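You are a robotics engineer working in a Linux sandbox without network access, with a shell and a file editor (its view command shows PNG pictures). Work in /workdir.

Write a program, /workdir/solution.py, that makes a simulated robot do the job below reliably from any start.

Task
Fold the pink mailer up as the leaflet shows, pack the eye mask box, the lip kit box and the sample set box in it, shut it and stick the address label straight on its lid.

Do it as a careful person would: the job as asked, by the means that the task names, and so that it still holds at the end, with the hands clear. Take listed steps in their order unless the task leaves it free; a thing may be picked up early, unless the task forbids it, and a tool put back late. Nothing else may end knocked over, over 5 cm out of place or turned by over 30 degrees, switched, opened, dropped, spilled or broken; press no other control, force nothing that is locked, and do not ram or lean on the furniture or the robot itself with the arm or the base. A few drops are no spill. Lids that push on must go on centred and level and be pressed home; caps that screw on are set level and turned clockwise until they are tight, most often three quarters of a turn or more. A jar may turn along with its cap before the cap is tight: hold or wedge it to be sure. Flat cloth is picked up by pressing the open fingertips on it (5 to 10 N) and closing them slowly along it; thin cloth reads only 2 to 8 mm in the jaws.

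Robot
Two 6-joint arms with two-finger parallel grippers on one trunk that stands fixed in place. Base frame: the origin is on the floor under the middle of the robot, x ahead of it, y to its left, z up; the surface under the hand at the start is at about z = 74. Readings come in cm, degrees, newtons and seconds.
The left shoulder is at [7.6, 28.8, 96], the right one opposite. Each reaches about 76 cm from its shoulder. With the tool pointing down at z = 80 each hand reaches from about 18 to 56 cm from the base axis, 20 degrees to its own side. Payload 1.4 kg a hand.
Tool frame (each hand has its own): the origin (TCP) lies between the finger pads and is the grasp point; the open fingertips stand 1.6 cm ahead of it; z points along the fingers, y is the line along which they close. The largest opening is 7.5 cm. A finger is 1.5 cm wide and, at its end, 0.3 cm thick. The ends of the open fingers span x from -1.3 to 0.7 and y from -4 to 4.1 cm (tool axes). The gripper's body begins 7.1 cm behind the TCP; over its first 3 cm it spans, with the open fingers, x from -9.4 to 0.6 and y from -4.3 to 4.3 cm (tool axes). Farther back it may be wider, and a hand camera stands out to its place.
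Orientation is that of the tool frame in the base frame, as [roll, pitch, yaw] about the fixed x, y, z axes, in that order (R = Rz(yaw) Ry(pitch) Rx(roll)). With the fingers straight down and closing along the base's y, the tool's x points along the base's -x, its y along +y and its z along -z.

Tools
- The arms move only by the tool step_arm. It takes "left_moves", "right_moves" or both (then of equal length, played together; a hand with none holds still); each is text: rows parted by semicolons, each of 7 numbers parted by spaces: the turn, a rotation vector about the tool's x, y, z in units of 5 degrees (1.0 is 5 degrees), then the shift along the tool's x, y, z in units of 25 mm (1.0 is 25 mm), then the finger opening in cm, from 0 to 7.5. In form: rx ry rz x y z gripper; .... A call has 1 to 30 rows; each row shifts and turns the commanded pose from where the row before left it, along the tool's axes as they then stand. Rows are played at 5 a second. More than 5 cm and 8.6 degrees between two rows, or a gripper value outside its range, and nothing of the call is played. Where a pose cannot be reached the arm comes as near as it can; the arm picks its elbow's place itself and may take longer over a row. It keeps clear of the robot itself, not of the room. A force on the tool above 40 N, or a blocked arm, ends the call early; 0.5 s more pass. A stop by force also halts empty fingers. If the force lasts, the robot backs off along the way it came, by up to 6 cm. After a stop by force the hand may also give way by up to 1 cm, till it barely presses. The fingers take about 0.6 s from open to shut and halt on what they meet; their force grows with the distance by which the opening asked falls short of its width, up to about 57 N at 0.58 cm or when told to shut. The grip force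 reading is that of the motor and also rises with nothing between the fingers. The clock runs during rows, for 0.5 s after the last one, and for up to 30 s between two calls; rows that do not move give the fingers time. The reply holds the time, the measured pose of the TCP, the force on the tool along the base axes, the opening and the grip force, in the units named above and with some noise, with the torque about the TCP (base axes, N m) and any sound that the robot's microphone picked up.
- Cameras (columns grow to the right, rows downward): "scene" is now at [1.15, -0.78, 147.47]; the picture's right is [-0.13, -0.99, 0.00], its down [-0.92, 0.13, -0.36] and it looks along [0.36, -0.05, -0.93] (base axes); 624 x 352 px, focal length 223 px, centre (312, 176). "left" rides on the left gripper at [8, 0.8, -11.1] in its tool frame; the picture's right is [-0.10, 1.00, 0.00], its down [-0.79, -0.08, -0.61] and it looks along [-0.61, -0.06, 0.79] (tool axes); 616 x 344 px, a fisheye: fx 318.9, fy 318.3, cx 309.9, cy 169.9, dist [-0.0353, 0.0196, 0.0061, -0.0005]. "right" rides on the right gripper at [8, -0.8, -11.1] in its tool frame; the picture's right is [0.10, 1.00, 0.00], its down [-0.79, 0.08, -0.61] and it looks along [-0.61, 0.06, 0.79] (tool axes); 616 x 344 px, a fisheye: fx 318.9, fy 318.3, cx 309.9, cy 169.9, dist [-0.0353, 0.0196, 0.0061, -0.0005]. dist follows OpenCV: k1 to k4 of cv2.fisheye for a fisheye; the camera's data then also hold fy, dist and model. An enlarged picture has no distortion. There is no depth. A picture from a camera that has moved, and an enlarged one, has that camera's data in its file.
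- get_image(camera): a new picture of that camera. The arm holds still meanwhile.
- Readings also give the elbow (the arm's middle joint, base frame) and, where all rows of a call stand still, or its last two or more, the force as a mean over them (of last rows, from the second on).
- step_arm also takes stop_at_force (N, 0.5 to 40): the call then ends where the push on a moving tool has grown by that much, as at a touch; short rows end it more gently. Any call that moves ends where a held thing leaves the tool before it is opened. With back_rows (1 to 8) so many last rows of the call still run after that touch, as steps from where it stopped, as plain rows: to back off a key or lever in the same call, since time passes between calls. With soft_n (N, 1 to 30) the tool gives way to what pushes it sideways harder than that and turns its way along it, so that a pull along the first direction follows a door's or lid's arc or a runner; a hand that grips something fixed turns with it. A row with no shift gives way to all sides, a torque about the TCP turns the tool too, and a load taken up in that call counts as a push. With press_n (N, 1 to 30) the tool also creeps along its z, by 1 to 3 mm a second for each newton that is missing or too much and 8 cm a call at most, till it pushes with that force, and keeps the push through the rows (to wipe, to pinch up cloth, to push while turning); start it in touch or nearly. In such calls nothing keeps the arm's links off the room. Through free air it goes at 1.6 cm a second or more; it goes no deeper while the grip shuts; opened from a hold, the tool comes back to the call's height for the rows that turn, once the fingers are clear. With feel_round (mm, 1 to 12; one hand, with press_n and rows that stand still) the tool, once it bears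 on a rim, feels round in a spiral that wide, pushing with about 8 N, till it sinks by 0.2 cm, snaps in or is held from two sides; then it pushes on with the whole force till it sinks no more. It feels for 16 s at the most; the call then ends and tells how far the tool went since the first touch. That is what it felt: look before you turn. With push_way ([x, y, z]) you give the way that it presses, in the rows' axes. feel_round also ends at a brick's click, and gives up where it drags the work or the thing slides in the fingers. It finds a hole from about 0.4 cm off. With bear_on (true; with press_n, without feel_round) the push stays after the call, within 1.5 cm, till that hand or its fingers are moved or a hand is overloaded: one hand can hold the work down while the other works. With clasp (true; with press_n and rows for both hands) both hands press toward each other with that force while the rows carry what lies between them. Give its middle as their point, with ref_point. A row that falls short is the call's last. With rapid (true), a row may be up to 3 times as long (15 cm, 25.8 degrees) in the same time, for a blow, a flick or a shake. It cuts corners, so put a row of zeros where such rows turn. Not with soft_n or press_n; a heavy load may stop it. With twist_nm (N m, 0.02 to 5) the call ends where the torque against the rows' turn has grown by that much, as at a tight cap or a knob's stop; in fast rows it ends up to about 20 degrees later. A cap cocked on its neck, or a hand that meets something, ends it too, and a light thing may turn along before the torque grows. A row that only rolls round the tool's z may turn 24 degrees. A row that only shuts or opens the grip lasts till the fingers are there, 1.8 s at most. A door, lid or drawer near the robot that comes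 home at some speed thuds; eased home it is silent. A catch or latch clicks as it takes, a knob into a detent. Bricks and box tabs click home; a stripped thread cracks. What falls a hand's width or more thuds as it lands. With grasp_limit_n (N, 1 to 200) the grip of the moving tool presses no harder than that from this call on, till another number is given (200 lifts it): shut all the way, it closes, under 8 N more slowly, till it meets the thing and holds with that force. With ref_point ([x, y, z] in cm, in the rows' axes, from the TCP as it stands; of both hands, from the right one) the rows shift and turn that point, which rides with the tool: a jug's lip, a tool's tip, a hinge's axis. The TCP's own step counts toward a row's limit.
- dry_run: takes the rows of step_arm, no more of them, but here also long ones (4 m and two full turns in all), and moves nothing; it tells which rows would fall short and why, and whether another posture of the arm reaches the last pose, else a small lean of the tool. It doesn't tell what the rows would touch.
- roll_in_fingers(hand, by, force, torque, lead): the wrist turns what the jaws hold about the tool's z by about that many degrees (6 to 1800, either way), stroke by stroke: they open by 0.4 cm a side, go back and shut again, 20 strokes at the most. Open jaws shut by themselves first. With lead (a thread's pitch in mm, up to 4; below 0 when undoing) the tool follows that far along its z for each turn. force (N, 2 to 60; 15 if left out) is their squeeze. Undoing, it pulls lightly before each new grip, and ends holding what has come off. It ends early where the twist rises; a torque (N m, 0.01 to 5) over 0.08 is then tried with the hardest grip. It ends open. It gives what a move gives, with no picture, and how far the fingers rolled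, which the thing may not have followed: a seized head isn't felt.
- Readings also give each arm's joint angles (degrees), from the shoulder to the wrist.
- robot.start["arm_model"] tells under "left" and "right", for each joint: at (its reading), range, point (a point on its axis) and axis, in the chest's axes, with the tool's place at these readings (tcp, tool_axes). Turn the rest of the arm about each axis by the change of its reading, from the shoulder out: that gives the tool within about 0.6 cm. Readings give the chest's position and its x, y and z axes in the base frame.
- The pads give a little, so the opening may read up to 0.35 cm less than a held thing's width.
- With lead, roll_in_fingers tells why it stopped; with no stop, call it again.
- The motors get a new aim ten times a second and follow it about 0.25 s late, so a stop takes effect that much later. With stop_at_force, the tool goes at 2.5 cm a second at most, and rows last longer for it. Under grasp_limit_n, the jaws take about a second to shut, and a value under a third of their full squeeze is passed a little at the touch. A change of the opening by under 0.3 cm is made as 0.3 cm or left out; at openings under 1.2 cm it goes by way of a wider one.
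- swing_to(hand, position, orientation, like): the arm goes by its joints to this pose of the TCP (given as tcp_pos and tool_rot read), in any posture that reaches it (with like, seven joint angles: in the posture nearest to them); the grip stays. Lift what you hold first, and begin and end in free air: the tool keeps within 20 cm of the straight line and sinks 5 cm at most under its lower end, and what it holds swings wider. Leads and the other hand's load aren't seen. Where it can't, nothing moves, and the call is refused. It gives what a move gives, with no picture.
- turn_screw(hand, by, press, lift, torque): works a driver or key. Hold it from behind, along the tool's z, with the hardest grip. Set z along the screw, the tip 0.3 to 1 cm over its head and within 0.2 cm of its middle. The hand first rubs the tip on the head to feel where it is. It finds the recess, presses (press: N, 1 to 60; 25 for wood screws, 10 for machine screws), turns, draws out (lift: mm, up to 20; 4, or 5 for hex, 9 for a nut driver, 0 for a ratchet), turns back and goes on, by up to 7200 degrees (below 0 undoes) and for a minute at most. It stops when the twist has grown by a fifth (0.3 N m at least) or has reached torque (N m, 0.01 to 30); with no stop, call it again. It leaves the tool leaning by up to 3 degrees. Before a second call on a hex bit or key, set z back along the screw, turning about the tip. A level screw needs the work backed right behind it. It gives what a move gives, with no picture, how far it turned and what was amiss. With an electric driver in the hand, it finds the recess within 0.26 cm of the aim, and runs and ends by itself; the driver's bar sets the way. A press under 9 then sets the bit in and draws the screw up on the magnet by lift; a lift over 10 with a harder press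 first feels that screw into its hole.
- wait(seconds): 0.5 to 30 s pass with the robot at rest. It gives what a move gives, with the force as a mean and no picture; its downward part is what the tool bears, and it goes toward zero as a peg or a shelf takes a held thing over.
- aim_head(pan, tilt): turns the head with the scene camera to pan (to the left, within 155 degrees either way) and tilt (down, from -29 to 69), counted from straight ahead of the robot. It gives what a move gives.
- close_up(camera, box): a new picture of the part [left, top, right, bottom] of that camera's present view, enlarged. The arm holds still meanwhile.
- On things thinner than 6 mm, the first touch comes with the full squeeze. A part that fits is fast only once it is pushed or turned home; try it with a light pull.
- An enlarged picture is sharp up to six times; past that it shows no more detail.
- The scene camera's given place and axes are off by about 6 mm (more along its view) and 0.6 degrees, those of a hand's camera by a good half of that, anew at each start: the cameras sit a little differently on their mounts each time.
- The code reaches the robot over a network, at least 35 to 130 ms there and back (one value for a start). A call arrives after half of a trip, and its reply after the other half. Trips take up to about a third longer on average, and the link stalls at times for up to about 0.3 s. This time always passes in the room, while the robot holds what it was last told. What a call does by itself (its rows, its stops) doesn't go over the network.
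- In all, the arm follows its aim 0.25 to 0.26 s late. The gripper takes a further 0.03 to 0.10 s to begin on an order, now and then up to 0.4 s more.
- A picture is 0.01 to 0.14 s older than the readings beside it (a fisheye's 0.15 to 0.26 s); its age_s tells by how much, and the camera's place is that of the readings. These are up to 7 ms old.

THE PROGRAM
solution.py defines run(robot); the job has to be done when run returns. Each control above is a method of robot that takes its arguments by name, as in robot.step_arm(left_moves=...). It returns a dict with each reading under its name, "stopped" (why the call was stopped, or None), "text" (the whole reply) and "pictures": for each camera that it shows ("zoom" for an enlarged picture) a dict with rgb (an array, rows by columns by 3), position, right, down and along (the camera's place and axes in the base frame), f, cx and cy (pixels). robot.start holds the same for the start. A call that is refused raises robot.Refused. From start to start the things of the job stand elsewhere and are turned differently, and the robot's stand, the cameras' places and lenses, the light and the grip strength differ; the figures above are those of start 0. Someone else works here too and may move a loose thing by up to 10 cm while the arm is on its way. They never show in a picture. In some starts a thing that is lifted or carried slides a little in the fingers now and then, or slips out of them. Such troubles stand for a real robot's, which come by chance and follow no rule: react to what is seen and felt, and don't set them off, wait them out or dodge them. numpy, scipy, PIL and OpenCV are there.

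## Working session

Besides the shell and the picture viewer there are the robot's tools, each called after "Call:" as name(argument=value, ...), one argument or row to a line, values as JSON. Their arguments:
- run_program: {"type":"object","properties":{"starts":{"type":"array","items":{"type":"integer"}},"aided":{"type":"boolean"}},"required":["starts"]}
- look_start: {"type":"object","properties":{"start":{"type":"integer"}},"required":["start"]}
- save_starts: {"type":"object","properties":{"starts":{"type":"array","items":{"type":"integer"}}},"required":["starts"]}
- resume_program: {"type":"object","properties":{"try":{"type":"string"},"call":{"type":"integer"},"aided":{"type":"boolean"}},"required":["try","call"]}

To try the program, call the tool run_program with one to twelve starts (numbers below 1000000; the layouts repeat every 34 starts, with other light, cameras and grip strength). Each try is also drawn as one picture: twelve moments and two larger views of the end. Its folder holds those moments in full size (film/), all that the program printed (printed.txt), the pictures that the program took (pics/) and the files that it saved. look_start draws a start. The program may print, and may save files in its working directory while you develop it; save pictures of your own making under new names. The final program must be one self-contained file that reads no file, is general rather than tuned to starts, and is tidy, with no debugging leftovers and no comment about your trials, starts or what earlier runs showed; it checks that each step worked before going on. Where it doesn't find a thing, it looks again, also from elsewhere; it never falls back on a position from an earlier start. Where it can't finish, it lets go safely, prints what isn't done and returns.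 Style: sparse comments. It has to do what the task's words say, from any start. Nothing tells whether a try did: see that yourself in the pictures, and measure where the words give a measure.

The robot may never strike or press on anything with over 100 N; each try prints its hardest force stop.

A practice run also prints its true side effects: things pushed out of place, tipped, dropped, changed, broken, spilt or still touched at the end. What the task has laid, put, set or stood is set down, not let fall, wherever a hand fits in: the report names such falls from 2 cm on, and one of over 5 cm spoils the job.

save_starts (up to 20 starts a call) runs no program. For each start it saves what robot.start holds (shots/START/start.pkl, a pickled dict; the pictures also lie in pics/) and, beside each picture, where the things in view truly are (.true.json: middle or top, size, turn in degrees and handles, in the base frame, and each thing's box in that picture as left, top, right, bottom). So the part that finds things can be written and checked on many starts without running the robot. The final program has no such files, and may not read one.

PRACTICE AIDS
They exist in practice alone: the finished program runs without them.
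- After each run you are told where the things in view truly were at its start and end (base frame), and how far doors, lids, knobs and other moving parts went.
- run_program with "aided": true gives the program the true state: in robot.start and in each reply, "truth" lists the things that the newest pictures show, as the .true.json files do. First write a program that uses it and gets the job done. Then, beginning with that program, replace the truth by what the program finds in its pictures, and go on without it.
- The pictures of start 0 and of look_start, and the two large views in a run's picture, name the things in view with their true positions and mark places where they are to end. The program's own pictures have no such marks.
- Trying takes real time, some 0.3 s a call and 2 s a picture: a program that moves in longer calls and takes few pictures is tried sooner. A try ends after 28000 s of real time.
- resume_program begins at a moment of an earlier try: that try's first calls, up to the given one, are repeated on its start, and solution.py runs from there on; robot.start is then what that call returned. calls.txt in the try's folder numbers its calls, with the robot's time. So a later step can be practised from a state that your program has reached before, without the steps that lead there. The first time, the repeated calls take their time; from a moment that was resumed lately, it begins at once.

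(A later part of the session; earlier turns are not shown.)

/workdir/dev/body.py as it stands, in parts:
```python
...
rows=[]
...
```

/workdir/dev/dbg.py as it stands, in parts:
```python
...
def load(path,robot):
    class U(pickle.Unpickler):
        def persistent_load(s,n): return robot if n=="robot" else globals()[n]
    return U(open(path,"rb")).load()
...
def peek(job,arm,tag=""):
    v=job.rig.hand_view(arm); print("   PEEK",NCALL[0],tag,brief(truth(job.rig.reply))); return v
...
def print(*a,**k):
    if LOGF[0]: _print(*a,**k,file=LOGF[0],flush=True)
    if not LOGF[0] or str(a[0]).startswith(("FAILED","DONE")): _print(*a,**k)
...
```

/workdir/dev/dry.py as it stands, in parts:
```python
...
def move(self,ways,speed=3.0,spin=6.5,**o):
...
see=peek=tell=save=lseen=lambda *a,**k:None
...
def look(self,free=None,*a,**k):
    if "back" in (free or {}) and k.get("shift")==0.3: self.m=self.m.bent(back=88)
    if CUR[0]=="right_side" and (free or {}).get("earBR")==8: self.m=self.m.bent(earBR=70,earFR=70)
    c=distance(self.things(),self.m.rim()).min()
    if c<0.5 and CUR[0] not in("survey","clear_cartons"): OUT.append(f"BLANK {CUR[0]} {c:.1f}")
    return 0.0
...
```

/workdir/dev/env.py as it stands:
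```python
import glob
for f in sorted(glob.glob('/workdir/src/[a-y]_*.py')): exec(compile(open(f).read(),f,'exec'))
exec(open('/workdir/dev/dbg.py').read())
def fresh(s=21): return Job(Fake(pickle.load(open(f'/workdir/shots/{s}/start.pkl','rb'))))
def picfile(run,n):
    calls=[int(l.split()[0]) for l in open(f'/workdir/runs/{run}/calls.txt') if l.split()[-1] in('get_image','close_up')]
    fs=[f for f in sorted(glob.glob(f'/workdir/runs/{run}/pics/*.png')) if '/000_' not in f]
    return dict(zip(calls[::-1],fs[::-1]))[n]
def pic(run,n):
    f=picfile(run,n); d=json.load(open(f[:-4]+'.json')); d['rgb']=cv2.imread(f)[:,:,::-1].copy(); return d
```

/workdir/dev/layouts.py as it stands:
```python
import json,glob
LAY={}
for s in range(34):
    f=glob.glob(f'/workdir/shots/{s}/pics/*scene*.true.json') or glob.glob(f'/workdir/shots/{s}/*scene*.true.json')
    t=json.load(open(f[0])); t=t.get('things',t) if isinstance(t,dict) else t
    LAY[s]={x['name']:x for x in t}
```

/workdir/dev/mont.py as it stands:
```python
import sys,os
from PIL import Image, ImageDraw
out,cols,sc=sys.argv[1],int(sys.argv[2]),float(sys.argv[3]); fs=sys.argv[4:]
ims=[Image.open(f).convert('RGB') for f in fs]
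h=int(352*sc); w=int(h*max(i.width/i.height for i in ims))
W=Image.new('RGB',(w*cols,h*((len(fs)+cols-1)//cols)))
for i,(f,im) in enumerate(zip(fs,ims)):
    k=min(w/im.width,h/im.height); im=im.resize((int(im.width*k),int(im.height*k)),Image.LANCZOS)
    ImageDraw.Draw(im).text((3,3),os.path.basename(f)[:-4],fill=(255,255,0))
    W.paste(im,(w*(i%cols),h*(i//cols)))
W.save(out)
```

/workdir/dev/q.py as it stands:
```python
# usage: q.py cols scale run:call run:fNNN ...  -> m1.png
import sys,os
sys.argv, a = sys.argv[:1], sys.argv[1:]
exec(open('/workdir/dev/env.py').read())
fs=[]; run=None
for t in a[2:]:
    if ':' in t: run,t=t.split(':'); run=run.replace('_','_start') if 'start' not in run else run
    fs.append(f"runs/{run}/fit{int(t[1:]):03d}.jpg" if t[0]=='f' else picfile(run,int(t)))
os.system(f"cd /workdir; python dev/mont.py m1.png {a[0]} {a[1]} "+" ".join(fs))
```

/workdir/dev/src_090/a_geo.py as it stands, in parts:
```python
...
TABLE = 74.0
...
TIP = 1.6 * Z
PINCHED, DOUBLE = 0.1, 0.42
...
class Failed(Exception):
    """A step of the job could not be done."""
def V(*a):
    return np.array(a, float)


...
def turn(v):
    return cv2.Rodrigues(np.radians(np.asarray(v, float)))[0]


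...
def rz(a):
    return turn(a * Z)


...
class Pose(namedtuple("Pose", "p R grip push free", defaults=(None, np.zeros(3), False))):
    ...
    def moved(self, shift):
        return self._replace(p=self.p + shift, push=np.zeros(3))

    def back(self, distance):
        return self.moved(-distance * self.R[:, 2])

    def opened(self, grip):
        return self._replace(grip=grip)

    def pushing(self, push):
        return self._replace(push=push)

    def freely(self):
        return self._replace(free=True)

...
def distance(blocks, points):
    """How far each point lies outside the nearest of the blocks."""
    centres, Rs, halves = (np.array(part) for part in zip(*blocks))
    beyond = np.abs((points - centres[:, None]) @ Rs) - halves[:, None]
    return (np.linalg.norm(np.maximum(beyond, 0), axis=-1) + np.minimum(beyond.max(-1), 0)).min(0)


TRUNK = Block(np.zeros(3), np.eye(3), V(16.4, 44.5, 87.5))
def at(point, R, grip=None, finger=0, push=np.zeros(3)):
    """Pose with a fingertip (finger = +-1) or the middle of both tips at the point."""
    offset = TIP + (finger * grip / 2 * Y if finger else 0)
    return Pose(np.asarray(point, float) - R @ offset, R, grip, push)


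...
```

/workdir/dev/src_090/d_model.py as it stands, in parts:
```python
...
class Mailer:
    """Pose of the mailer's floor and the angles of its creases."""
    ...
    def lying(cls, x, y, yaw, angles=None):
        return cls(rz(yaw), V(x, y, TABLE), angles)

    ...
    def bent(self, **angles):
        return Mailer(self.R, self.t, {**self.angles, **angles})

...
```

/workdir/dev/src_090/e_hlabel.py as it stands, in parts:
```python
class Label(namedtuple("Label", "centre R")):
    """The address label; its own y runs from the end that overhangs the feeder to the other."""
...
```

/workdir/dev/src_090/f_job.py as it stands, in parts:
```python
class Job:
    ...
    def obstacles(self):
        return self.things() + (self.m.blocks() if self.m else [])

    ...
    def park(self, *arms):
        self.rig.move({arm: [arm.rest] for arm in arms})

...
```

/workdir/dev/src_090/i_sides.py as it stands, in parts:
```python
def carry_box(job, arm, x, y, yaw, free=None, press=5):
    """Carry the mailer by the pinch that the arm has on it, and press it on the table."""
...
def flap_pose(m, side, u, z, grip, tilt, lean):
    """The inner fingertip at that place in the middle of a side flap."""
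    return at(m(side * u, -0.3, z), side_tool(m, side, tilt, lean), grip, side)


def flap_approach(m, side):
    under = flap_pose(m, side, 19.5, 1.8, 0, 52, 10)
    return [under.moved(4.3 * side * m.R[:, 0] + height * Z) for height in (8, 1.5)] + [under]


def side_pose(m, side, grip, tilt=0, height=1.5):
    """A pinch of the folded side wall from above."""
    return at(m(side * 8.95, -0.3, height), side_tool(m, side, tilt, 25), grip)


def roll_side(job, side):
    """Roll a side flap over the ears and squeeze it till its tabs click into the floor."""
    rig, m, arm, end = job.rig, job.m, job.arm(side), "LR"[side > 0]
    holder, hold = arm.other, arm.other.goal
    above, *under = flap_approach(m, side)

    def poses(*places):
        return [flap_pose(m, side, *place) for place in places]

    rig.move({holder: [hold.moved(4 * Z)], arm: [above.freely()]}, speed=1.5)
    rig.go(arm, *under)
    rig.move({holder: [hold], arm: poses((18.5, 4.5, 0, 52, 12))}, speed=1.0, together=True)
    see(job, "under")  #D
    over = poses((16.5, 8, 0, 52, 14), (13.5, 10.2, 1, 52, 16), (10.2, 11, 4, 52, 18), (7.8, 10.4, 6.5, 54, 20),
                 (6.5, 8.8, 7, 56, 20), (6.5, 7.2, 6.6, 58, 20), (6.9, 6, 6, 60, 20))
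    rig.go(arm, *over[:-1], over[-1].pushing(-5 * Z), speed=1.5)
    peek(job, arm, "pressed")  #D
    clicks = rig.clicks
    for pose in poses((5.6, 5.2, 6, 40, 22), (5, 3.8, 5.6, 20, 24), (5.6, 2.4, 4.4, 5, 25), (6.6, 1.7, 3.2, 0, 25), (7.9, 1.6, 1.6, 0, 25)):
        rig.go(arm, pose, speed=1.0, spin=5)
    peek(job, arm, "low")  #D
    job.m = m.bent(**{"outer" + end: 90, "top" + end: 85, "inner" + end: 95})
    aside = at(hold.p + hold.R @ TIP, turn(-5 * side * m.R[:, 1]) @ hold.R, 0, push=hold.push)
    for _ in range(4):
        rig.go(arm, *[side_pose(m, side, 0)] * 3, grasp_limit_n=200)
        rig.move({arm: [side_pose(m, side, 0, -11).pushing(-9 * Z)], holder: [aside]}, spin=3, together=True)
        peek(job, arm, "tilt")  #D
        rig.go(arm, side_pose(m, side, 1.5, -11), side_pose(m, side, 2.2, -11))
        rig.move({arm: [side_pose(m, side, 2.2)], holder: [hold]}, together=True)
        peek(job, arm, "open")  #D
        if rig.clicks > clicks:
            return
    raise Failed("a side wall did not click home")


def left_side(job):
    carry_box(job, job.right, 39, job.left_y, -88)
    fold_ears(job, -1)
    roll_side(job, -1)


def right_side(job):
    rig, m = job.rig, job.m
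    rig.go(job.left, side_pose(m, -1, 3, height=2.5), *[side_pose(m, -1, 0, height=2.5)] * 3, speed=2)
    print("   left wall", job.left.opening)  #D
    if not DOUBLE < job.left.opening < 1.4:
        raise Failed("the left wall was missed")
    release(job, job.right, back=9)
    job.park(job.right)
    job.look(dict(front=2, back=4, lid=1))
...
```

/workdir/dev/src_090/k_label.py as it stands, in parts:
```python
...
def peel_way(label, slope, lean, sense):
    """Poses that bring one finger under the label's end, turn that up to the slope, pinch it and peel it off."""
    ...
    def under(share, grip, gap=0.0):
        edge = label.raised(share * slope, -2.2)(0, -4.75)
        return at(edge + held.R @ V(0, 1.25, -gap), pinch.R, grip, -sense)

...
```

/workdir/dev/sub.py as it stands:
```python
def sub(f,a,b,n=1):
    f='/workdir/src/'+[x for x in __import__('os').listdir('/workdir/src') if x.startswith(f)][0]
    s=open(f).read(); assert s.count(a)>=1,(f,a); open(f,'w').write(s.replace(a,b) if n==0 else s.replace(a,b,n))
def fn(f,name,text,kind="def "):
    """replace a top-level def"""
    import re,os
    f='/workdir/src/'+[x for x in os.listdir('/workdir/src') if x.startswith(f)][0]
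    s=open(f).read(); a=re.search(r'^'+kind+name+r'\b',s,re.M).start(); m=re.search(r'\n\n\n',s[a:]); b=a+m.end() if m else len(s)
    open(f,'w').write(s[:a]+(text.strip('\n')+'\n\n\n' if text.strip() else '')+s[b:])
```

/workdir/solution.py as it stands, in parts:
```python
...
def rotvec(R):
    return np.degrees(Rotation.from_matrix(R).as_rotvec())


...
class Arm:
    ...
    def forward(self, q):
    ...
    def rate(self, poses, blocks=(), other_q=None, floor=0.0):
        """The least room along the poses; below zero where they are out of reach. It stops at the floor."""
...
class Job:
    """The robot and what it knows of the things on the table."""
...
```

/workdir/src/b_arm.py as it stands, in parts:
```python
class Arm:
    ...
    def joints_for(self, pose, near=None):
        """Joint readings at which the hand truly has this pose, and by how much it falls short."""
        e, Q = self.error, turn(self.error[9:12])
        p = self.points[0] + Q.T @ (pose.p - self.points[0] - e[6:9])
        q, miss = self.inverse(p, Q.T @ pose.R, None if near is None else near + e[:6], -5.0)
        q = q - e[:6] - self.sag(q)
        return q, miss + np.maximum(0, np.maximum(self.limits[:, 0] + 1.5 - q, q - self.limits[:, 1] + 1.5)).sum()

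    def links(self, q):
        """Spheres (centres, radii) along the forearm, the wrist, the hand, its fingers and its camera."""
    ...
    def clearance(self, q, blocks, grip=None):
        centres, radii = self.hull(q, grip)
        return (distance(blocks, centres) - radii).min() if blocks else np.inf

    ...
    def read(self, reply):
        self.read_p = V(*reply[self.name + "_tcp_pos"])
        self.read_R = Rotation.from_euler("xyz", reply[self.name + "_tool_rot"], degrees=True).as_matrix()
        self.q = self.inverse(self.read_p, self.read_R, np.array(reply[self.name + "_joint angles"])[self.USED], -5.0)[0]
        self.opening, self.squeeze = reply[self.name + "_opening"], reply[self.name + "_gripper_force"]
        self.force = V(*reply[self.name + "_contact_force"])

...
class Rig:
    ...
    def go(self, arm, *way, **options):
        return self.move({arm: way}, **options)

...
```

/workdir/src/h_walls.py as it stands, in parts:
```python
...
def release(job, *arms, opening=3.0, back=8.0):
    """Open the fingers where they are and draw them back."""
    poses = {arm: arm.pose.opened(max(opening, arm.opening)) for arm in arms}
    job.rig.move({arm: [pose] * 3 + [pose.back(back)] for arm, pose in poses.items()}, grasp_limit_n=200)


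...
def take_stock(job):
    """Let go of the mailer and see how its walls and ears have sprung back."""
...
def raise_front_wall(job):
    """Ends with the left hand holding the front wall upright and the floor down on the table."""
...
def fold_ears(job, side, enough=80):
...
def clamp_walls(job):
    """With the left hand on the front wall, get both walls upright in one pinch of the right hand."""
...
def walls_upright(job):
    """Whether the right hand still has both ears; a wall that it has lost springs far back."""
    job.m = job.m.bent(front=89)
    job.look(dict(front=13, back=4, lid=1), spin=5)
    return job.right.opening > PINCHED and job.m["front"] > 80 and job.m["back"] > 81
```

```bash
cd /workdir && cat > /tmp/ed.py <<'E'
exec(open('/workdir/dev/sub.py').read())
sub('i_sides','''    under = flap_pose(m, side, 19.5, 1.8, 0, 52, 10)
    return [under.moved(4.3 * side''','''    under = flap_pose(m, side, 20, 1.8, 0, 52, 10)
    return [under.moved(4.0 * side''')
fn('i_sides','roll_side','''
def roll_side(job, side):
    """Roll a side flap over the ears and squeeze it till its tabs click into the floor; False if they do not."""
    rig, m, arm, end = job.rig, job.m, job.arm(side), "LR"[side > 0]
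    holder, hold = arm.other, arm.other.goal
    aside = at(hold.p + hold.R @ TIP, turn(-5 * side * m.R[:, 1]) @ hold.R, 0, push=hold.push)
    above, *under = flap_approach(m, side)

    def poses(*places):
        return [flap_pose(m, side, *place) for place in places]

    rig.move({holder: [aside.moved(4 * Z)], arm: [above.freely()]}, speed=1.5)
    rig.go(arm, *under)
    see(job, "lifted")  #D
    rig.move({holder: [hold], arm: poses((19.2, 4.2, 0, 52, 12))}, speed=1.0, together=True)
    see(job, "under")  #D
    over = poses((17.1, 7.7, 0, 52, 14), (13.7, 10.2, 1, 52, 16), (10.2, 11, 4, 52, 18), (7.8, 10.4, 6.5, 54, 20),
                 (6.5, 8.8, 7, 56, 20), (6.5, 7.2, 6.6, 58, 20), (6.9, 6, 6, 60, 20))
    rig.go(arm, *over[:-1], over[-1].pushing(-5 * Z), speed=1.5)
    peek(job, arm, "pressed")  #D
    clicks = rig.clicks
    for pose in poses((5.6, 5.2, 6, 40, 22), (5, 3.8, 5.6, 20, 24), (5.6, 2.4, 4.4, 5, 25), (6.6, 1.7, 3.2, 0, 25), (7.9, 1.6, 1.6, 0, 25)):
        rig.go(arm, pose, speed=1.0, spin=5)
    peek(job, arm, "low")  #D
    for _ in range(4):
        rig.go(arm, *[side_pose(m, side, 0)] * 3, grasp_limit_n=200)
        print("   squeezed", arm.opening)  #D
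        if not DOUBLE < arm.opening < 2.5:
            break
        rig.move({arm: [side_pose(m, side, 0, -11).pushing(-9 * Z)], holder: [aside]}, spin=3, together=True)
        rig.go(arm, side_pose(m, side, 1.5, -11), side_pose(m, side, 2.2, -11))
        rig.move({arm: [side_pose(m, side, 2.2)], holder: [hold]}, together=True)
        peek(job, arm, "open")  #D
        if rig.clicks > clicks:
            job.m = m.bent(**{"outer" + end: 90, "top" + end: 85, "inner" + end: 95})
            return True
    release(job, arm, opening=5, back=10)
    job.m = m.bent(**{"outer" + end: 45, "top" + end: 45, "inner" + end: 20})
    job.park(arm)
    job.look({"outer" + end: 13, "top" + end: 13, "inner" + end: 8})
    return False
''')
fn('i_sides','left_side','''
def left_side(job):
    for _ in range(4):
        carry_box(job, job.right, 39, job.left_y, -88, dict(front=13, back=4, lid=1))
        if job.m["front"] > 80:
            fold_ears(job, -1)
            if walls_upright(job) and roll_side(job, -1):
                return
        if not walls_upright(job):
            take_stock(job)
            raise_front_wall(job)
            clamp_walls(job)
    raise Failed("the left wall did not click home")
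''')
fn('i_sides','right_side','''
def hold_left_wall(job):
    for _ in range(3):
        pinch = side_pose(job.m, -1, 0, height=2.5)
        if job.left.opening > 2.5:
            job.rig.go(job.left, pinch.opened(3).back(8).freely())
        job.rig.go(job.left, pinch.opened(3), *[pinch] * 3, speed=2)
        print("   left wall", job.left.opening)  #D
        if DOUBLE < job.left.opening < 1.4:
            return
        release(job, job.left, opening=4, back=9)
        job.park(job.left)
        job.look(dict(front=2, back=4, lid=1), shift=2, spin=6)
    raise Failed("the left wall was missed")


def right_side(job):
    hold_left_wall(job)
    release(job, job.right, back=9)
    job.park(job.right)
    job.look(dict(front=2, back=4, lid=1))
    for _ in range(4):
        if job.left.opening < DOUBLE:
            release(job, job.left, opening=4, back=9)
            job.look(dict(front=2, back=4, lid=1), shift=2, spin=6)
            hold_left_wall(job)
        carry_box(job, job.left, 39, 3, -92, dict(front=2, back=4, lid=1, earBR=8, earFR=8))
        fold_ears(job, 1)
        if job.left.opening > DOUBLE and roll_side(job, 1):
            release(job, job.left, job.right, back=9)
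            job.park(job.left, job.right)
            job.look(dict(front=1, back=4, lid=2, wingL=4, wingR=6, tuck=2))
            return
    raise Failed("the right wall did not click home")
''')
E
python /tmp/ed.py
cat > dev/t.py <<'E'
exec(open('/workdir/dev/env.py').read())
job=fresh(0); job.m=Mailer.lying(42,7,-76)
import json
for f in glob.glob('shots/0/pics/*scene*.true.json')+glob.glob('shots/0/*.true.json'):
    d=json.load(open(f)); d=d.get("things",d) if isinstance(d,dict) else d
    for t in d:
        if not t["name"].startswith("pink mailer "): print({k:t[k] for k in t if k in("name","centre","top","size","yaw","tilt")})
    break
E
python dev/t.py; cat src/e_hlabel.py; sed -n 1,107p dev/dry.py | grep -n "label" 
```

```text
{'name': 'pink mailer', 'centre': [30.8, 7.3, 74.1], 'size': [18.6, 11.8, 0.3], 'yaw': -103.0, 'tilt': 0}
{'name': 'eye mask box', 'centre': [32.4, -26.6, 74.8], 'size': [9.2, 5.2, 1.6], 'yaw': 145.0, 'tilt': 0}
{'name': 'lip kit box', 'centre': [26.0, -43.5, 74.8], 'size': [8.2, 4.2, 1.7], 'yaw': -168.0, 'tilt': 0}
{'name': 'sample set box', 'centre': [51.3, -22.8, 74.8], 'size': [7.0, 4.6, 1.7], 'yaw': -83.0, 'tilt': 0}
{'name': 'address label', 'centre': [21.4, 38.8, 81.5], 'size': [7.0, 9.5, 0.0], 'yaw': -83.0, 'tilt': 0}
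class Label(namedtuple("Label", "centre R")):
    """The address label; its own y runs from the end that overhangs the feeder to the other."""
    HALF = V(3.5, 4.75)
    HEIGHT, PINCH = 7.5, -3.55

    def __call__(self, x, y, z=0.0):
        return self.centre + self.R @ V(x, y, z)

    def raised(self, angle, y):
        """With its near end turned up about the line across it at y."""
        R = self.R @ rx(-angle)
        return Label(self(0, y) - R @ V(0, y, 0), R)

    def carried(self, before, after):
        return Label(*Pose(*self).carried(before, after)[:2])

    @property
    def blocks(self):
        """The feeder and the label on it."""
        return [Block(self(0, 3.55, -self.HEIGHT / 2), self.R, V(6, 5.9, self.HEIGHT / 2)),
                Block(self.centre, self.R, V(*self.HALF, 0.1))]


def find_label(view):
    """Coarse pose of the white label on its dark feeder, and how well (up to 1) it matches."""
    plan = Plan(view, TABLE + Label.HEIGHT, (2, 72), (12, 78), 0.4)
    light = table_colour(view)[2]
    bright = cv2.morphologyEx(plan.light, cv2.MORPH_CLOSE, np.ones((3, 3), np.uint8))
    seen = plan.seen & ~view.hidden(plan.points)
    white = np.clip((bright - cv2.medianBlur(np.uint8(40 * bright), 51) / 40) / 0.15, 0.5, 1) * (seen & (bright > light - 0.3))
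    white, dark = np.float32(white), np.float32(seen & (plan.light < light - 0.5))
    grid = np.stack(np.meshgrid(*[np.arange(-11.2, 11.3, 0.4)] * 2), -1)
    best = (-np.inf,)
    for yaw in range(-180, 180, 5):
        own = grid @ rz(yaw)[:2, :2]
        beyond = (np.abs(own) - Label.HALF).max(-1)
        parts = ((white, beyond < -0.3), (dark, (beyond > 0.4) & (np.abs(own - (0, 3.55)).max(-1) < 5.6)),
                 (seen - dark, (np.abs(own[..., 0]) > 6.6) & (np.abs(own[..., 0]) < 8) & (np.abs(own[..., 1] - 3.5) < 5)))
        shares = [cv2.matchTemplate(image, (shape / shape.sum()).astype(np.float32), cv2.TM_CCORR) for image, shape in parts]
        _, score, _, cell = cv2.minMaxLoc(shares[0] * shares[1] * np.minimum(0.6 + shares[2], 1))
        best = max(best, (score, *(plan.xy(cell) + 11.2), yaw))
    return Label(V(*best[1:3], TABLE + Label.HEIGHT), rz(best[3])), best[0]


def fit_label(view, start, rise=0.05, droop=0.1, reaches=(1.5, 1.0, 0.6, 0.3)):
    """Fit the label to its white outline: the label and the share of the outline found."""
    t = np.linspace(-0.9, 0.9, 16)
    own = np.vstack([np.c_[t, 0 * t + k, 0 * t, 0 * t + k] for k in (-1, 1)]
                    + [np.c_[0 * t + k, t, 0 * t + k, 0 * t] for k in (-1, 1)])
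    rim, outward = np.c_[own[:, :2] * Label.HALF, 0 * own[:, 0]], np.c_[own[:, 2:], 0 * own[:, 0]]
    white = np.log(view.rgb.min(-1))
    label, x, info = start, np.zeros(5), np.diag(V(2, 2, rise, 8, droop) ** -2.0)
    for reach in reaches:
        steps = np.arange(-reach - 0.3, reach + 0.31, 0.05)
        points = label.centre + (rim[:, None] + steps[:, None] * outward[:, None]) @ label.R.T
        line = view.sample(white, view.px(points))
        inside, outside, slope = line[:, :-12], line[:, 12:], line[:, 4:-8] - line[:, 8:-4]
        edge = (inside > np.percentile(line[:, :4], 70) - 0.3) & (inside - outside > 0.12)
        score = np.where(edge, slope, 0) * np.exp(-0.5 * (steps[6:-6] / reach) ** 2)
        found = (score.max(1) > 0.04) & view.sees(points[:, -1])
        if found.sum() < 8:
            return start, 0.0
        offset = steps[6:-6][score.argmax(1)][found]
        sight = rim + (label.centre - view.eye) @ label.R
        parallax = -(outward * sight).sum(1) / sight[:, 2]
        J = np.c_[outward[:, :2], parallax, np.radians(np.cross(rim, outward)[:, 2]),
                  np.radians(Label.PINCH - rim[:, 1]) * parallax][found]
        step = np.zeros(5)
        for _ in range(6):
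            weight = 100 / (1 + ((offset - J @ step) / (0.4 * reach)) ** 2) ** 2
            step = np.linalg.solve(J.T @ (J * weight[:, None]) + info, J.T @ (weight * offset) - info @ x)
        x += step
        label = Label(start(*x[:3]), start.R @ rz(x[3])).raised(x[4], Label.PINCH)
    label_droop[0] = x  #D
    return label, (np.abs(offset - J @ step) < 0.2).mean() * found.mean()


29:        sets=[("wall",job.wall),("leaflet",job.leaflet),("feeder",job.label.blocks[:1] if job.label else [])]
64:def fit_label(view,start,*a,**k): return start,1.0
65:def find_label(view): return JOB[0].label,1.0
73:    L=LAY[s%34]; job=JOB[0]=fresh(s%34); m=L['pink mailer']; lb=L['address label']
82:    job.label=Label(V(*lb['centre']),rz(lb['yaw'])); job.m=Mailer.lying(*m['centre'][:2],m['yaw'])
```

View /workdir/start0/pics/000_scene.png

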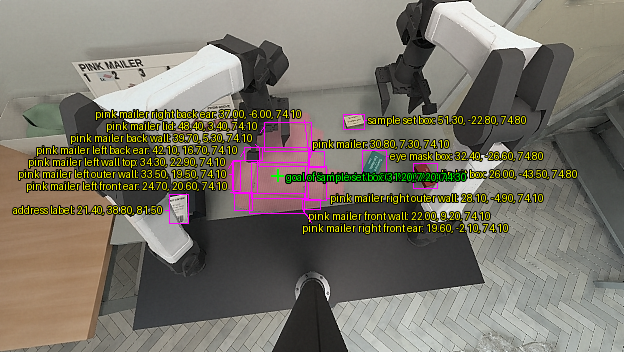

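```bash
cd /workdir && cat > dev/t.py <<'E'
exec(open('/workdir/dev/env.py').read())
job=fresh(0); job.m=Mailer.lying(42,7,-76,dict(front=90,back=90,lid=90,tuck=90,outerL=90,outerR=90,topL=90,topR=90,innerL=90,innerR=90,earBL=90,earBR=90,earFL=90,earFR=90,wingL=95,wingR=95))
label=job.label=Label(V(21.4,38.8,81.5),rz(-83)); arm=job.left
res=[]
for slope in (15,28,40,50,60,68,76,84):
  for lean in range(-90,91,15):
    for sense in (1,-1):
        q=None; w=np.full(5,np.inf)
        for pose in peel_way(label,slope,lean,sense):
            q,miss=arm.joints_for(pose,q); c,r=arm.links(q)
            w=np.minimum(w,[-miss,(distance([TRUNK],c)-r).min(),(c[:,2]-r-TABLE)[np.r_[0:21,28:35]].min(),min(*(q-arm.limits[:,0]),*(arm.limits[:,1]-q),arm.limits[2,1]-9-q[2])/3,arm.clearance(q,job.obstacles())])
        if w[0]>-0.1: res.append((w[1:].min(),slope,lean,sense,w[1:],q))
for r in sorted(res,key=lambda r:-r[0])[:14]: print(round(r[0],1),*r[1:4],r[4].round(1),r[5].round())
print(arm.limits.T)
E
python dev/t.py; python - <<'E'
exec(open('/workdir/dev/env.py').read())
exec(open('/workdir/dev/layouts.py').read()) if 0 else None
import json,glob
for s in range(34):
    for f in glob.glob(f'/workdir/shots/{s}/pics/*scene*.true.json'):
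        d=json.load(open(f)); d=d.get("things",d) if isinstance(d,dict) else d
        print(s,[(t["centre"][:2],t["yaw"]) for t in d if t["name"]=="address label"],end="; ")
E
```

```text
-0.6 84 -30 -1 [-0.6 12.6  0.8  3.6] [-14. -34. 139.  65. 119.  83.]
-0.9 84 0 1 [-0.9 11.9  1.3  3. ] [ -17.  -32.  138.   68.   89. -100.]
-0.9 84 -15 -1 [-0.9 12.7  1.8  3.5] [-32. -31. 136.  63. 101.  64.]
-1.2 84 45 -1 [-1.2  5.6  1.9 -0.8] [-65.  19. 118.  82.  64.  20.]
-1.3 76 0 1 [-1.3 12.1 -0.4  3.2] [ -20.  -42.  143.   65.   87. -102.]
-1.3 60 -75 1 [-1.1 -0.6  4.3 -1.3] [ 32.  32. 139.  75. 146.  11.]
-1.3 68 -75 1 [-1.2 -0.7  4.3 -1.3] [ 32.  32. 139.  75. 145.   2.]
-1.3 76 -75 1 [-1.2 -1.   4.2 -1.3] [ 31.  32. 139.  75. 143.  -6.]
-1.4 84 -75 1 [-1.2 -1.4  4.  -1.3] [ 31.  32. 138.  76. 141. -13.]
-1.4 76 -30 -1 [-1.4 12.8 -1.   3.8] [-15. -44. 144.  61. 118.  81.]
-1.4 84 -60 1 [-1.4  2.7  5.9 -1.3] [ 30.  12. 142.  70. 136. -30.]
-1.5 84 0 -1 [-1.5 11.8  3.9  3. ] [-47. -22. 133.  65.  86.  50.]
-1.7 76 -15 -1 [-1.7 12.8  0.1  3.7] [-38. -40. 142.  59.  96.  60.]
-1.7 76 45 -1 [-1.7  5.8  2.5 -0.5] [-68.  17. 120.  80.  60.  13.]
[[-148.  -88.    2.  -88.    2. -118.]
 [ 173.  118.  175.   88.  178.  118.]]
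0 [([21.4, 38.8], -83.0)]; 1 [([38.1, 45.4], -112.0)]; 2 [([47.1, 41.1], -82.0)]; 3 [([29.7, 32.4], -87.0)]; 4 [([39.3, 32.5], -111.0)]; 5 [([30.9, 36.2], -103.0)]; 6 [([30.5, 43.0], -116.0)]; 7 [([39.5, 49.3], -55.0)]; 8 [([37.2, 43.9], -91.0)]; 9 [([43.5, 49.9], -95.0)]; 10 [([34.7, 56.2], -57.0)]; 11 [([25.1, 46.1], -114.0)]; 12 [([23.9, 45.1], -78.0)]; 13 [([40.5, 35.6], -91.0)]; 14 [([45.2, 46.8], -76.0)]; 15 [([33.4, 37.5], -75.0)]; 16 [([33.3, 36.9], -114.0)]; 17 [([39.7, 45.8], -56.0)]; 18 [([29.2, 32.2], -53.0)]; 19 [([39.0, 46.6], -83.0)]; 20 [([47.1, 39.1], -87.0)]; 21 [([47.4, 30.6], -76.0)]; 22 [([40.7, 33.0], -60.0)]; 23 [([29.6, 33.4], -54.0)]; 24 [([34.2, 49.8], -67.0)]; 25 [([31.8, 45.8], -105.0)]; 26 [([35.0, 40.5], -58.0)]; 27 [([37.4, 50.2], -101.0)]; 28 [([27.3, 39.9], -120.0)]; 29 [([28.1, 56.1], -119.0)]; 30 [([48.7, 35.8], -64.0)]; 31 [([28.3, 40.9], -98.0)]; 32 [([31.6, 38.2], -90.0)]; 33 [([29.3, 39.5], -58.0)]; 
```

```bash
cd /workdir && cat dev/body.py | head -45; cat src/[a-y]_*.py dev/dbg.py > solution.py; cat >> solution.py <<'E'

def run(robot):
    job=Job(robot); rig=job.rig; arm=job.left
    label=job.label=Label(V(21.4,38.8,81.5),rz(-83))
    for g in ((84,-30,-1),(84,0,1),(76,0,1),(76,-15,-1),(68,0,1),(68,-30,-1),(68,-60,1),(60,-75,1),(50,-75,1),(84,45,-1),(60,15,1),(68,24,1)):
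        way=peel_way(label,*g)
        try:
            rig.go(arm,way[0].moved(V(4,0,10)).freely())
        except Failed as e:
            print(g,e); continue
        p0,R0=arm.sent; rows=[]
        for pose in way:
            q=arm.joints_for(pose)[0]; p,R=arm.forward(q)[:2]
            rows.append(" ".join(f"{x:.3f}" for x in np.r_[rotvec(R0.T@R)/5,R0.T@(p-p0)/2.5,pose.grip])); p0,R0=p,R
        r=robot.dry_run(left_moves="; ".join(rows))
        print(g,round(arm.rate(way),1),re.sub(r"the arm would meet the robot's|short by|degrees| and","",r["text"])[:330].replace("\n"," "))
E
```

```text
exec(open('/workdir/dev/env.py').read())
import re,collections
data=pickle.load(open('runs/032_start4/body.pkl','rb'))
job=restore(Fake(None),"/workdir/runs/021_start4/cal.pkl"); Rt=job.right
print(data[3][1][:500])
rows=[]
for way,text in data:
    k=re.search(r"short: row ([\d, ]+) \(",text)
    if not k: continue
    first=int(k[1].split(",")[0]); 
    why=re.search(r"row (\d+): ([a-z' ]+)",text)
    if first==1 or "body" not in why[2]: continue
    i=first-1; p=(way[i][0]+way[i-1][0])/2; q,miss=Rt.inverse(p,way[i][1],None,1.0)
    if miss>0.1: continue
    rows.append((*Rt.forward(q)[:3],first,int(why[1]),q))
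print(len(rows),np.mean([r[3]==r[4] for r in rows]))
im=np.full((700,1400,3),255,np.uint8)
def px(x,z,o): return (int(o+x*20),int(700-(z-72)*20))
for p,R,pts,_,_,q in rows:
    for P,col in ((p+R@V(8.5,.8,-12),(0,0,255)),(pts[3],(255,0,0)),(pts[4],(255,200,0)),(p+R@V(-4.4,0,-14),(0,160,0)),(p+R@TIP,(0,0,0))):
        cv2.circle(im,px(P[0],P[2],0),3,col,-1); cv2.circle(im,(int(700+P[0]*20),int(100-P[1]*12)),3,col,-1)
for x in range(0,35,5): cv2.line(im,(x*20,0),(x*20,700),(200,200,200)); cv2.putText(im,str(x),(x*20,690),0,.5,(0,0,0)); cv2.line(im,(700+x*20,0),(700+x*20,700),(200,200,200))
for z in range(75,106,5): cv2.line(im,px(0,z,0),px(35,z,0),(200,200,200)); cv2.putText(im,str(z),px(0,z,0),0,.5,(0,0,0))
cv2.imwrite('m1.png',im)

from scipy.optimize import least_squares
def spheres(p,R,pts,x):
    T=lambda *v:p+R@V(*v)
    caps=[(pts[2],pts[3],6),(pts[3],pts[4],4.7),(T(-3.8,0,-18.4),T(-4.9,0,-11.7),4.3),(T(-4.4,-x[3],-9),T(-4.4,x[3],-9),x[4]),(T(0,0,-14),T(8.5,0,-12),x[5]),(T(-4,2.6,-7),T(0,2,1.6),x[6]),(T(-4,-2.6,-7),T(0,-2,1.6),x[6])]
    return np.vstack([np.linspace(a,b,8) for a,b,_ in caps]),np.repeat([c[2] for c in caps],8)
def d(x,r):
    c,rr=spheres(*r[:3],x)
    o=np.c_[c[:,0]-x[0],np.maximum(x[1]-c[:,2],c[:,2]-x[2]),np.abs(c[:,1])-x[7]]
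    return np.linalg.norm(np.maximum(o,0),axis=1)+np.minimum(o.max(1),0)-rr
x0=V(15.5,80,87,1,4,2,1.5,40)
for z in (70,84):
    x0[1]=z
    s=least_squares(lambda x:np.r_[[d(x,r).min() for r in rows],0.2*(x-x0)],x0,loss="soft_l1",f_scale=0.5); f=s.fun[:len(rows)]
    print(s.x,np.percentile(f,[2,10,50,90,98]),np.bincount([d(s.x,r).argmin()//8 for r in rows]))
for r,e in list(zip(rows,f))[:60]:
    if abs(e)>1.5: print(r[0].round(),r[1][:,2].round(1),r[1][:,0].round(1),r[5].round(),e.round(1),d(s.x,r).argmin()//8)
```

Call:
run_program(
  starts=[0],
)

```text
start 0: the program ran to its end; ended at 38 s after 14 calls; force stops 0; side effects: none; picture: runs/094_start0/film.png
truly, at the start (base frame, cm): pink mailer middle [30.8, 7.3, 74.1], turned -103.0 degrees; eye mask box middle [32.4, -26.6, 74.8], turned 145.0 degrees; pink mailer inside top [31.2, 7.2, 74.3], turned -103.0 degrees; lip kit box middle [26.0, -43.5, 74.8], turned -168.0 degrees; sample set box middle [51.3, -22.8, 74.8], turned -83.0 degrees; address label middle [21.4, 38.8, 81.5], turned -83.0 degrees; pink mailer back wall middle [39.7, 5.3, 74.1], turned to -0.0 degrees (shut 90.0, open 0.0); pink mailer front wall middle [22.0, 9.2, 74.1], turned to 0.0 degrees (shut 90.0, open 0.0); pink mailer left outer wall middle [33.5, 19.5, 74.1], turned to -0.0 degrees (shut 90.0, open 0.0); pink mailer right outer wall middle [28.1, -4.9, 74.1], turned to -0.0 degrees (shut 90.0, open 0.0); pink mailer left back ear middle [42.1, 16.7, 74.1], turned to 0.0 degrees (shut 90.0, open 0.0); pink mailer right back ear middle [37.0, -6.0, 74.1], turned to 0.0 degrees (shut 90.0, open 0.0); pink mailer left front ear middle [24.7, 20.6, 74.1], turned to -0.0 degrees (shut 90.0, open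 0.0); pink mailer left wall top middle [34.3, 22.9, 74.1], turned to 0.0 degrees (shut 90.0, open 0.0); pink mailer right front ear middle [19.6, -2.1, 74.1], turned to -0.0 degrees (shut 90.0, open 0.0); pink mailer lid middle [48.4, 3.4, 74.1], turned to -0.0 degrees (shut 90.0, open 0.0)
truly, at the end (base frame, cm): pink mailer middle [30.8, 7.3, 74.1], turned -103.0 degrees; eye mask box middle [32.4, -26.6, 74.8], turned 145.0 degrees; pink mailer inside top [31.2, 7.2, 74.3], turned -103.0 degrees; lip kit box middle [26.0, -43.5, 74.8], turned -168.0 degrees; sample set box middle [51.3, -22.8, 74.8], turned -83.0 degrees; address label middle [21.4, 38.8, 81.5], turned -83.0 degrees; label feeder middle [24.9, 39.2, 77.7], turned -83.0 degrees; pink mailer left front ear middle [24.7, 20.6, 74.1], turned to -0.0 degrees (shut 90.0, open 0.0); pink mailer left inner wall middle [35.0, 26.2, 74.1], turned to 0.0 degrees (shut 90.0, open 0.0); pink mailer left wall top middle [34.3, 22.9, 74.1], turned to 0.0 degrees (shut 90.0, open 0.0); pink mailer left outer wall middle [33.5, 19.5, 74.1], turned to -0.0 degrees (shut 90.0, open 0.0); pink mailer right inner wall middle [26.6, -11.7, 74.1], turned to 0.0 degrees (shut 90.0, open 0.0); pink mailer front wall middle [22.0, 9.2, 74.1], turned to 0.0 degrees (shut 90.0, open 0.0); pink mailer right lid wing middle [46.1, -6.9, 74.1], turned to 0.0 degrees (shut 90.0, open 0.0); pink mailer right back ear middle [37.0, -6.0, 74.1], turned to 0.0 degrees (shut 90.0, open 0.0); pink mailer right wall top middle [27.4, -8.3, 74.1], turned to 0.0 degrees (shut 90.0, open 0.0)
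truly, parts that move: pink mailer back wall turns from 90 (shut) to 0 (open) degrees: -0 at the start, -0 to -0 on the way, -0 at the end; pink mailer front wall turns from 90 (shut) to 0 (open) degrees: 0 at the start, 0 to 0 on the way, 0 at the end; pink mailer left outer wall turns from 90 (shut) to 0 (open) degrees: -0 at the start, -0 to -0 on the way, -0 at the end; pink mailer right outer wall turns from 90 (shut) to 0 (open) degrees: -0 at the start, -0 to -0 on the way, -0 at the end; pink mailer left back ear turns from 90 (shut) to 0 (open) degrees: 0 at the start, 0 to 0 on the way, 0 at the end; pink mailer right back ear turns from 90 (shut) to 0 (open) degrees: 0 at the start, 0 to 0 on the way, 0 at the end; pink mailer left front ear turns from 90 (shut) to 0 (open) degrees: -0 at the start, -0 to -0 on the way, -0 at the end; pink mailer left wall top turns from 90 (shut) to 0 (open) degrees: 0 at the start, 0 to 0 on the way, 0 at the end
(84, -30, -1) -0.6 left hand would fall short: row 2, 3, 4, 5, 6, 7, 8 (row 2:  body;  4.1 cm 0.0 ; another posture of the arm reaches the last pose)
(84, 0, 1) -0.9 left hand would fall short: row 2, 3, 4, 5, 6, 7, 8 (row 2:  body;  3.3 cm 0.0 ; another posture of the arm reaches the last pose)
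(76, 0, 1) -0.4 left hand would fall short: row 1, 2, 3, 4, 5, 6, 7, 8, 9 (row 1:  body;  2.9 cm 0.0 ; another posture of the arm reaches the last pose)
(76, -15, -1) -0.5 left hand would fall short: row 1, 2, 3, 4, 5, 6, 7, 8 (row 1:  body;  1.6 cm 0.0 ; another posture of the arm reaches the last pose)
(68, 0, 1) -1.1 left hand would fall short: row 1, 2, 3, 4, 5, 6, 7, 8, 9 (row 1:  body;  5.0 cm 0.0 ; another posture of the arm reaches the last pose)
(68, -30, -1) -1.1 left hand would fall short: row 1, 2, 3, 4, 5, 6, 7, 8, 9 (row 1:  body;  4.8 cm 0.0 ; another posture of the arm reaches the last pose)
(68, -60, 1) -2.0 left hand would fall short: row 1, 2, 3, 4, 5, 6, 7, 8, 9 (row 1:  body;  3.2 cm 0.0 ; another posture of the arm reaches the last pose)
(60, -75, 1) the left hand cannot reach [23. 32. 96.]
(50, -75, 1) the left hand cannot reach [22. 32. 96.]
(84, 45, -1) the left hand cannot reach [22. 43. 98.]
(60, 15, 1) the left hand cannot reach [ 20.  40. 100.]
(68, 24, 1) the left hand cannot reach [ 21.  41. 100.]
```

```bash
cd /workdir && awk '/STEP stick_label/,0' runs/090_start14/log.txt | cut -c1-150 | head -12; python - <<'E'
import json,glob
for f in glob.glob('/workdir/shots/14/pics/*scene*.true.json'):
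    d=json.load(open(f)); d=d.get("things",d) if isinstance(d,dict) else d
    print([t for t in d if "feeder" in t["name"]])
E
n=$(awk '/STEP stick_label/,0' runs/090_start14/log.txt | grep -m1 LABEL | awk '{print $2}'); python dev/q.py 2 1 090_14:$((n-2)) $n $((n+2)) $((n+4)) || python dev/q.py 2 1 090_14:$n $((n+2))
```

```text
STEP stick_label
   find address label 0.96
   plan 4.0 (40, 0, 1) [43.3   6.52] -82
   LABEL 294 [44.29 46.69 82.09] -76.5 share 1.0 [([45.2, 46.8, 81.5], -76.0, 0)]
   LABEL 296 [44.33 46.8  81.97] -76.6 share 0.98 [([45.2, 46.8, 81.5], -76.0, 0)]
   PEEK 298 under M=([43.8,6.6,74.1],-82.0,0) back=90.9 earBL=89.5 earFL=89.5 front~=90 innerL=95.9 lid=91.4 outerL=89.6 topL=83.4 wingL=103.1
   PEEK 301 peeled M=([43.8,6.6,74.1],-82.0,0) back=90.9 earBL=89.5 earFL=89.5 front~=90 innerL=95.9 lid=91.4 outerL=89.6 topL=83.4 wingL=103.1
   LOOK 302 (43.3,6.5,-82) moved [-0.  0.] 0 share 0.70/126 err [-0.51 -0.08] -0 z0.0 tilt0  | earFL=89.5 front~=90
   LABEL 305 [44.57  4.6  85.45] -81.2 share 0.81 off [0.05 0.17 0.38] [0.05 0.17 0.42 1.06 0.62] [([45.3, 4.6, 85.4], -81.0, 44)]
   box [-0.03 -0.15 -0.  ] 0.3334291420155182
   LABEL 308 [44.34  5.01 84.99] -81.8 share 0.84 off [-0.01  0.05  0.14] [-0.01  0.05  0.23  0.25  1.39] [([45.0, 5.0, 84.8], -82.0, 44)]
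   box [-0.07 -0.19 -0.  ] 0.23435696608022738
[]
```

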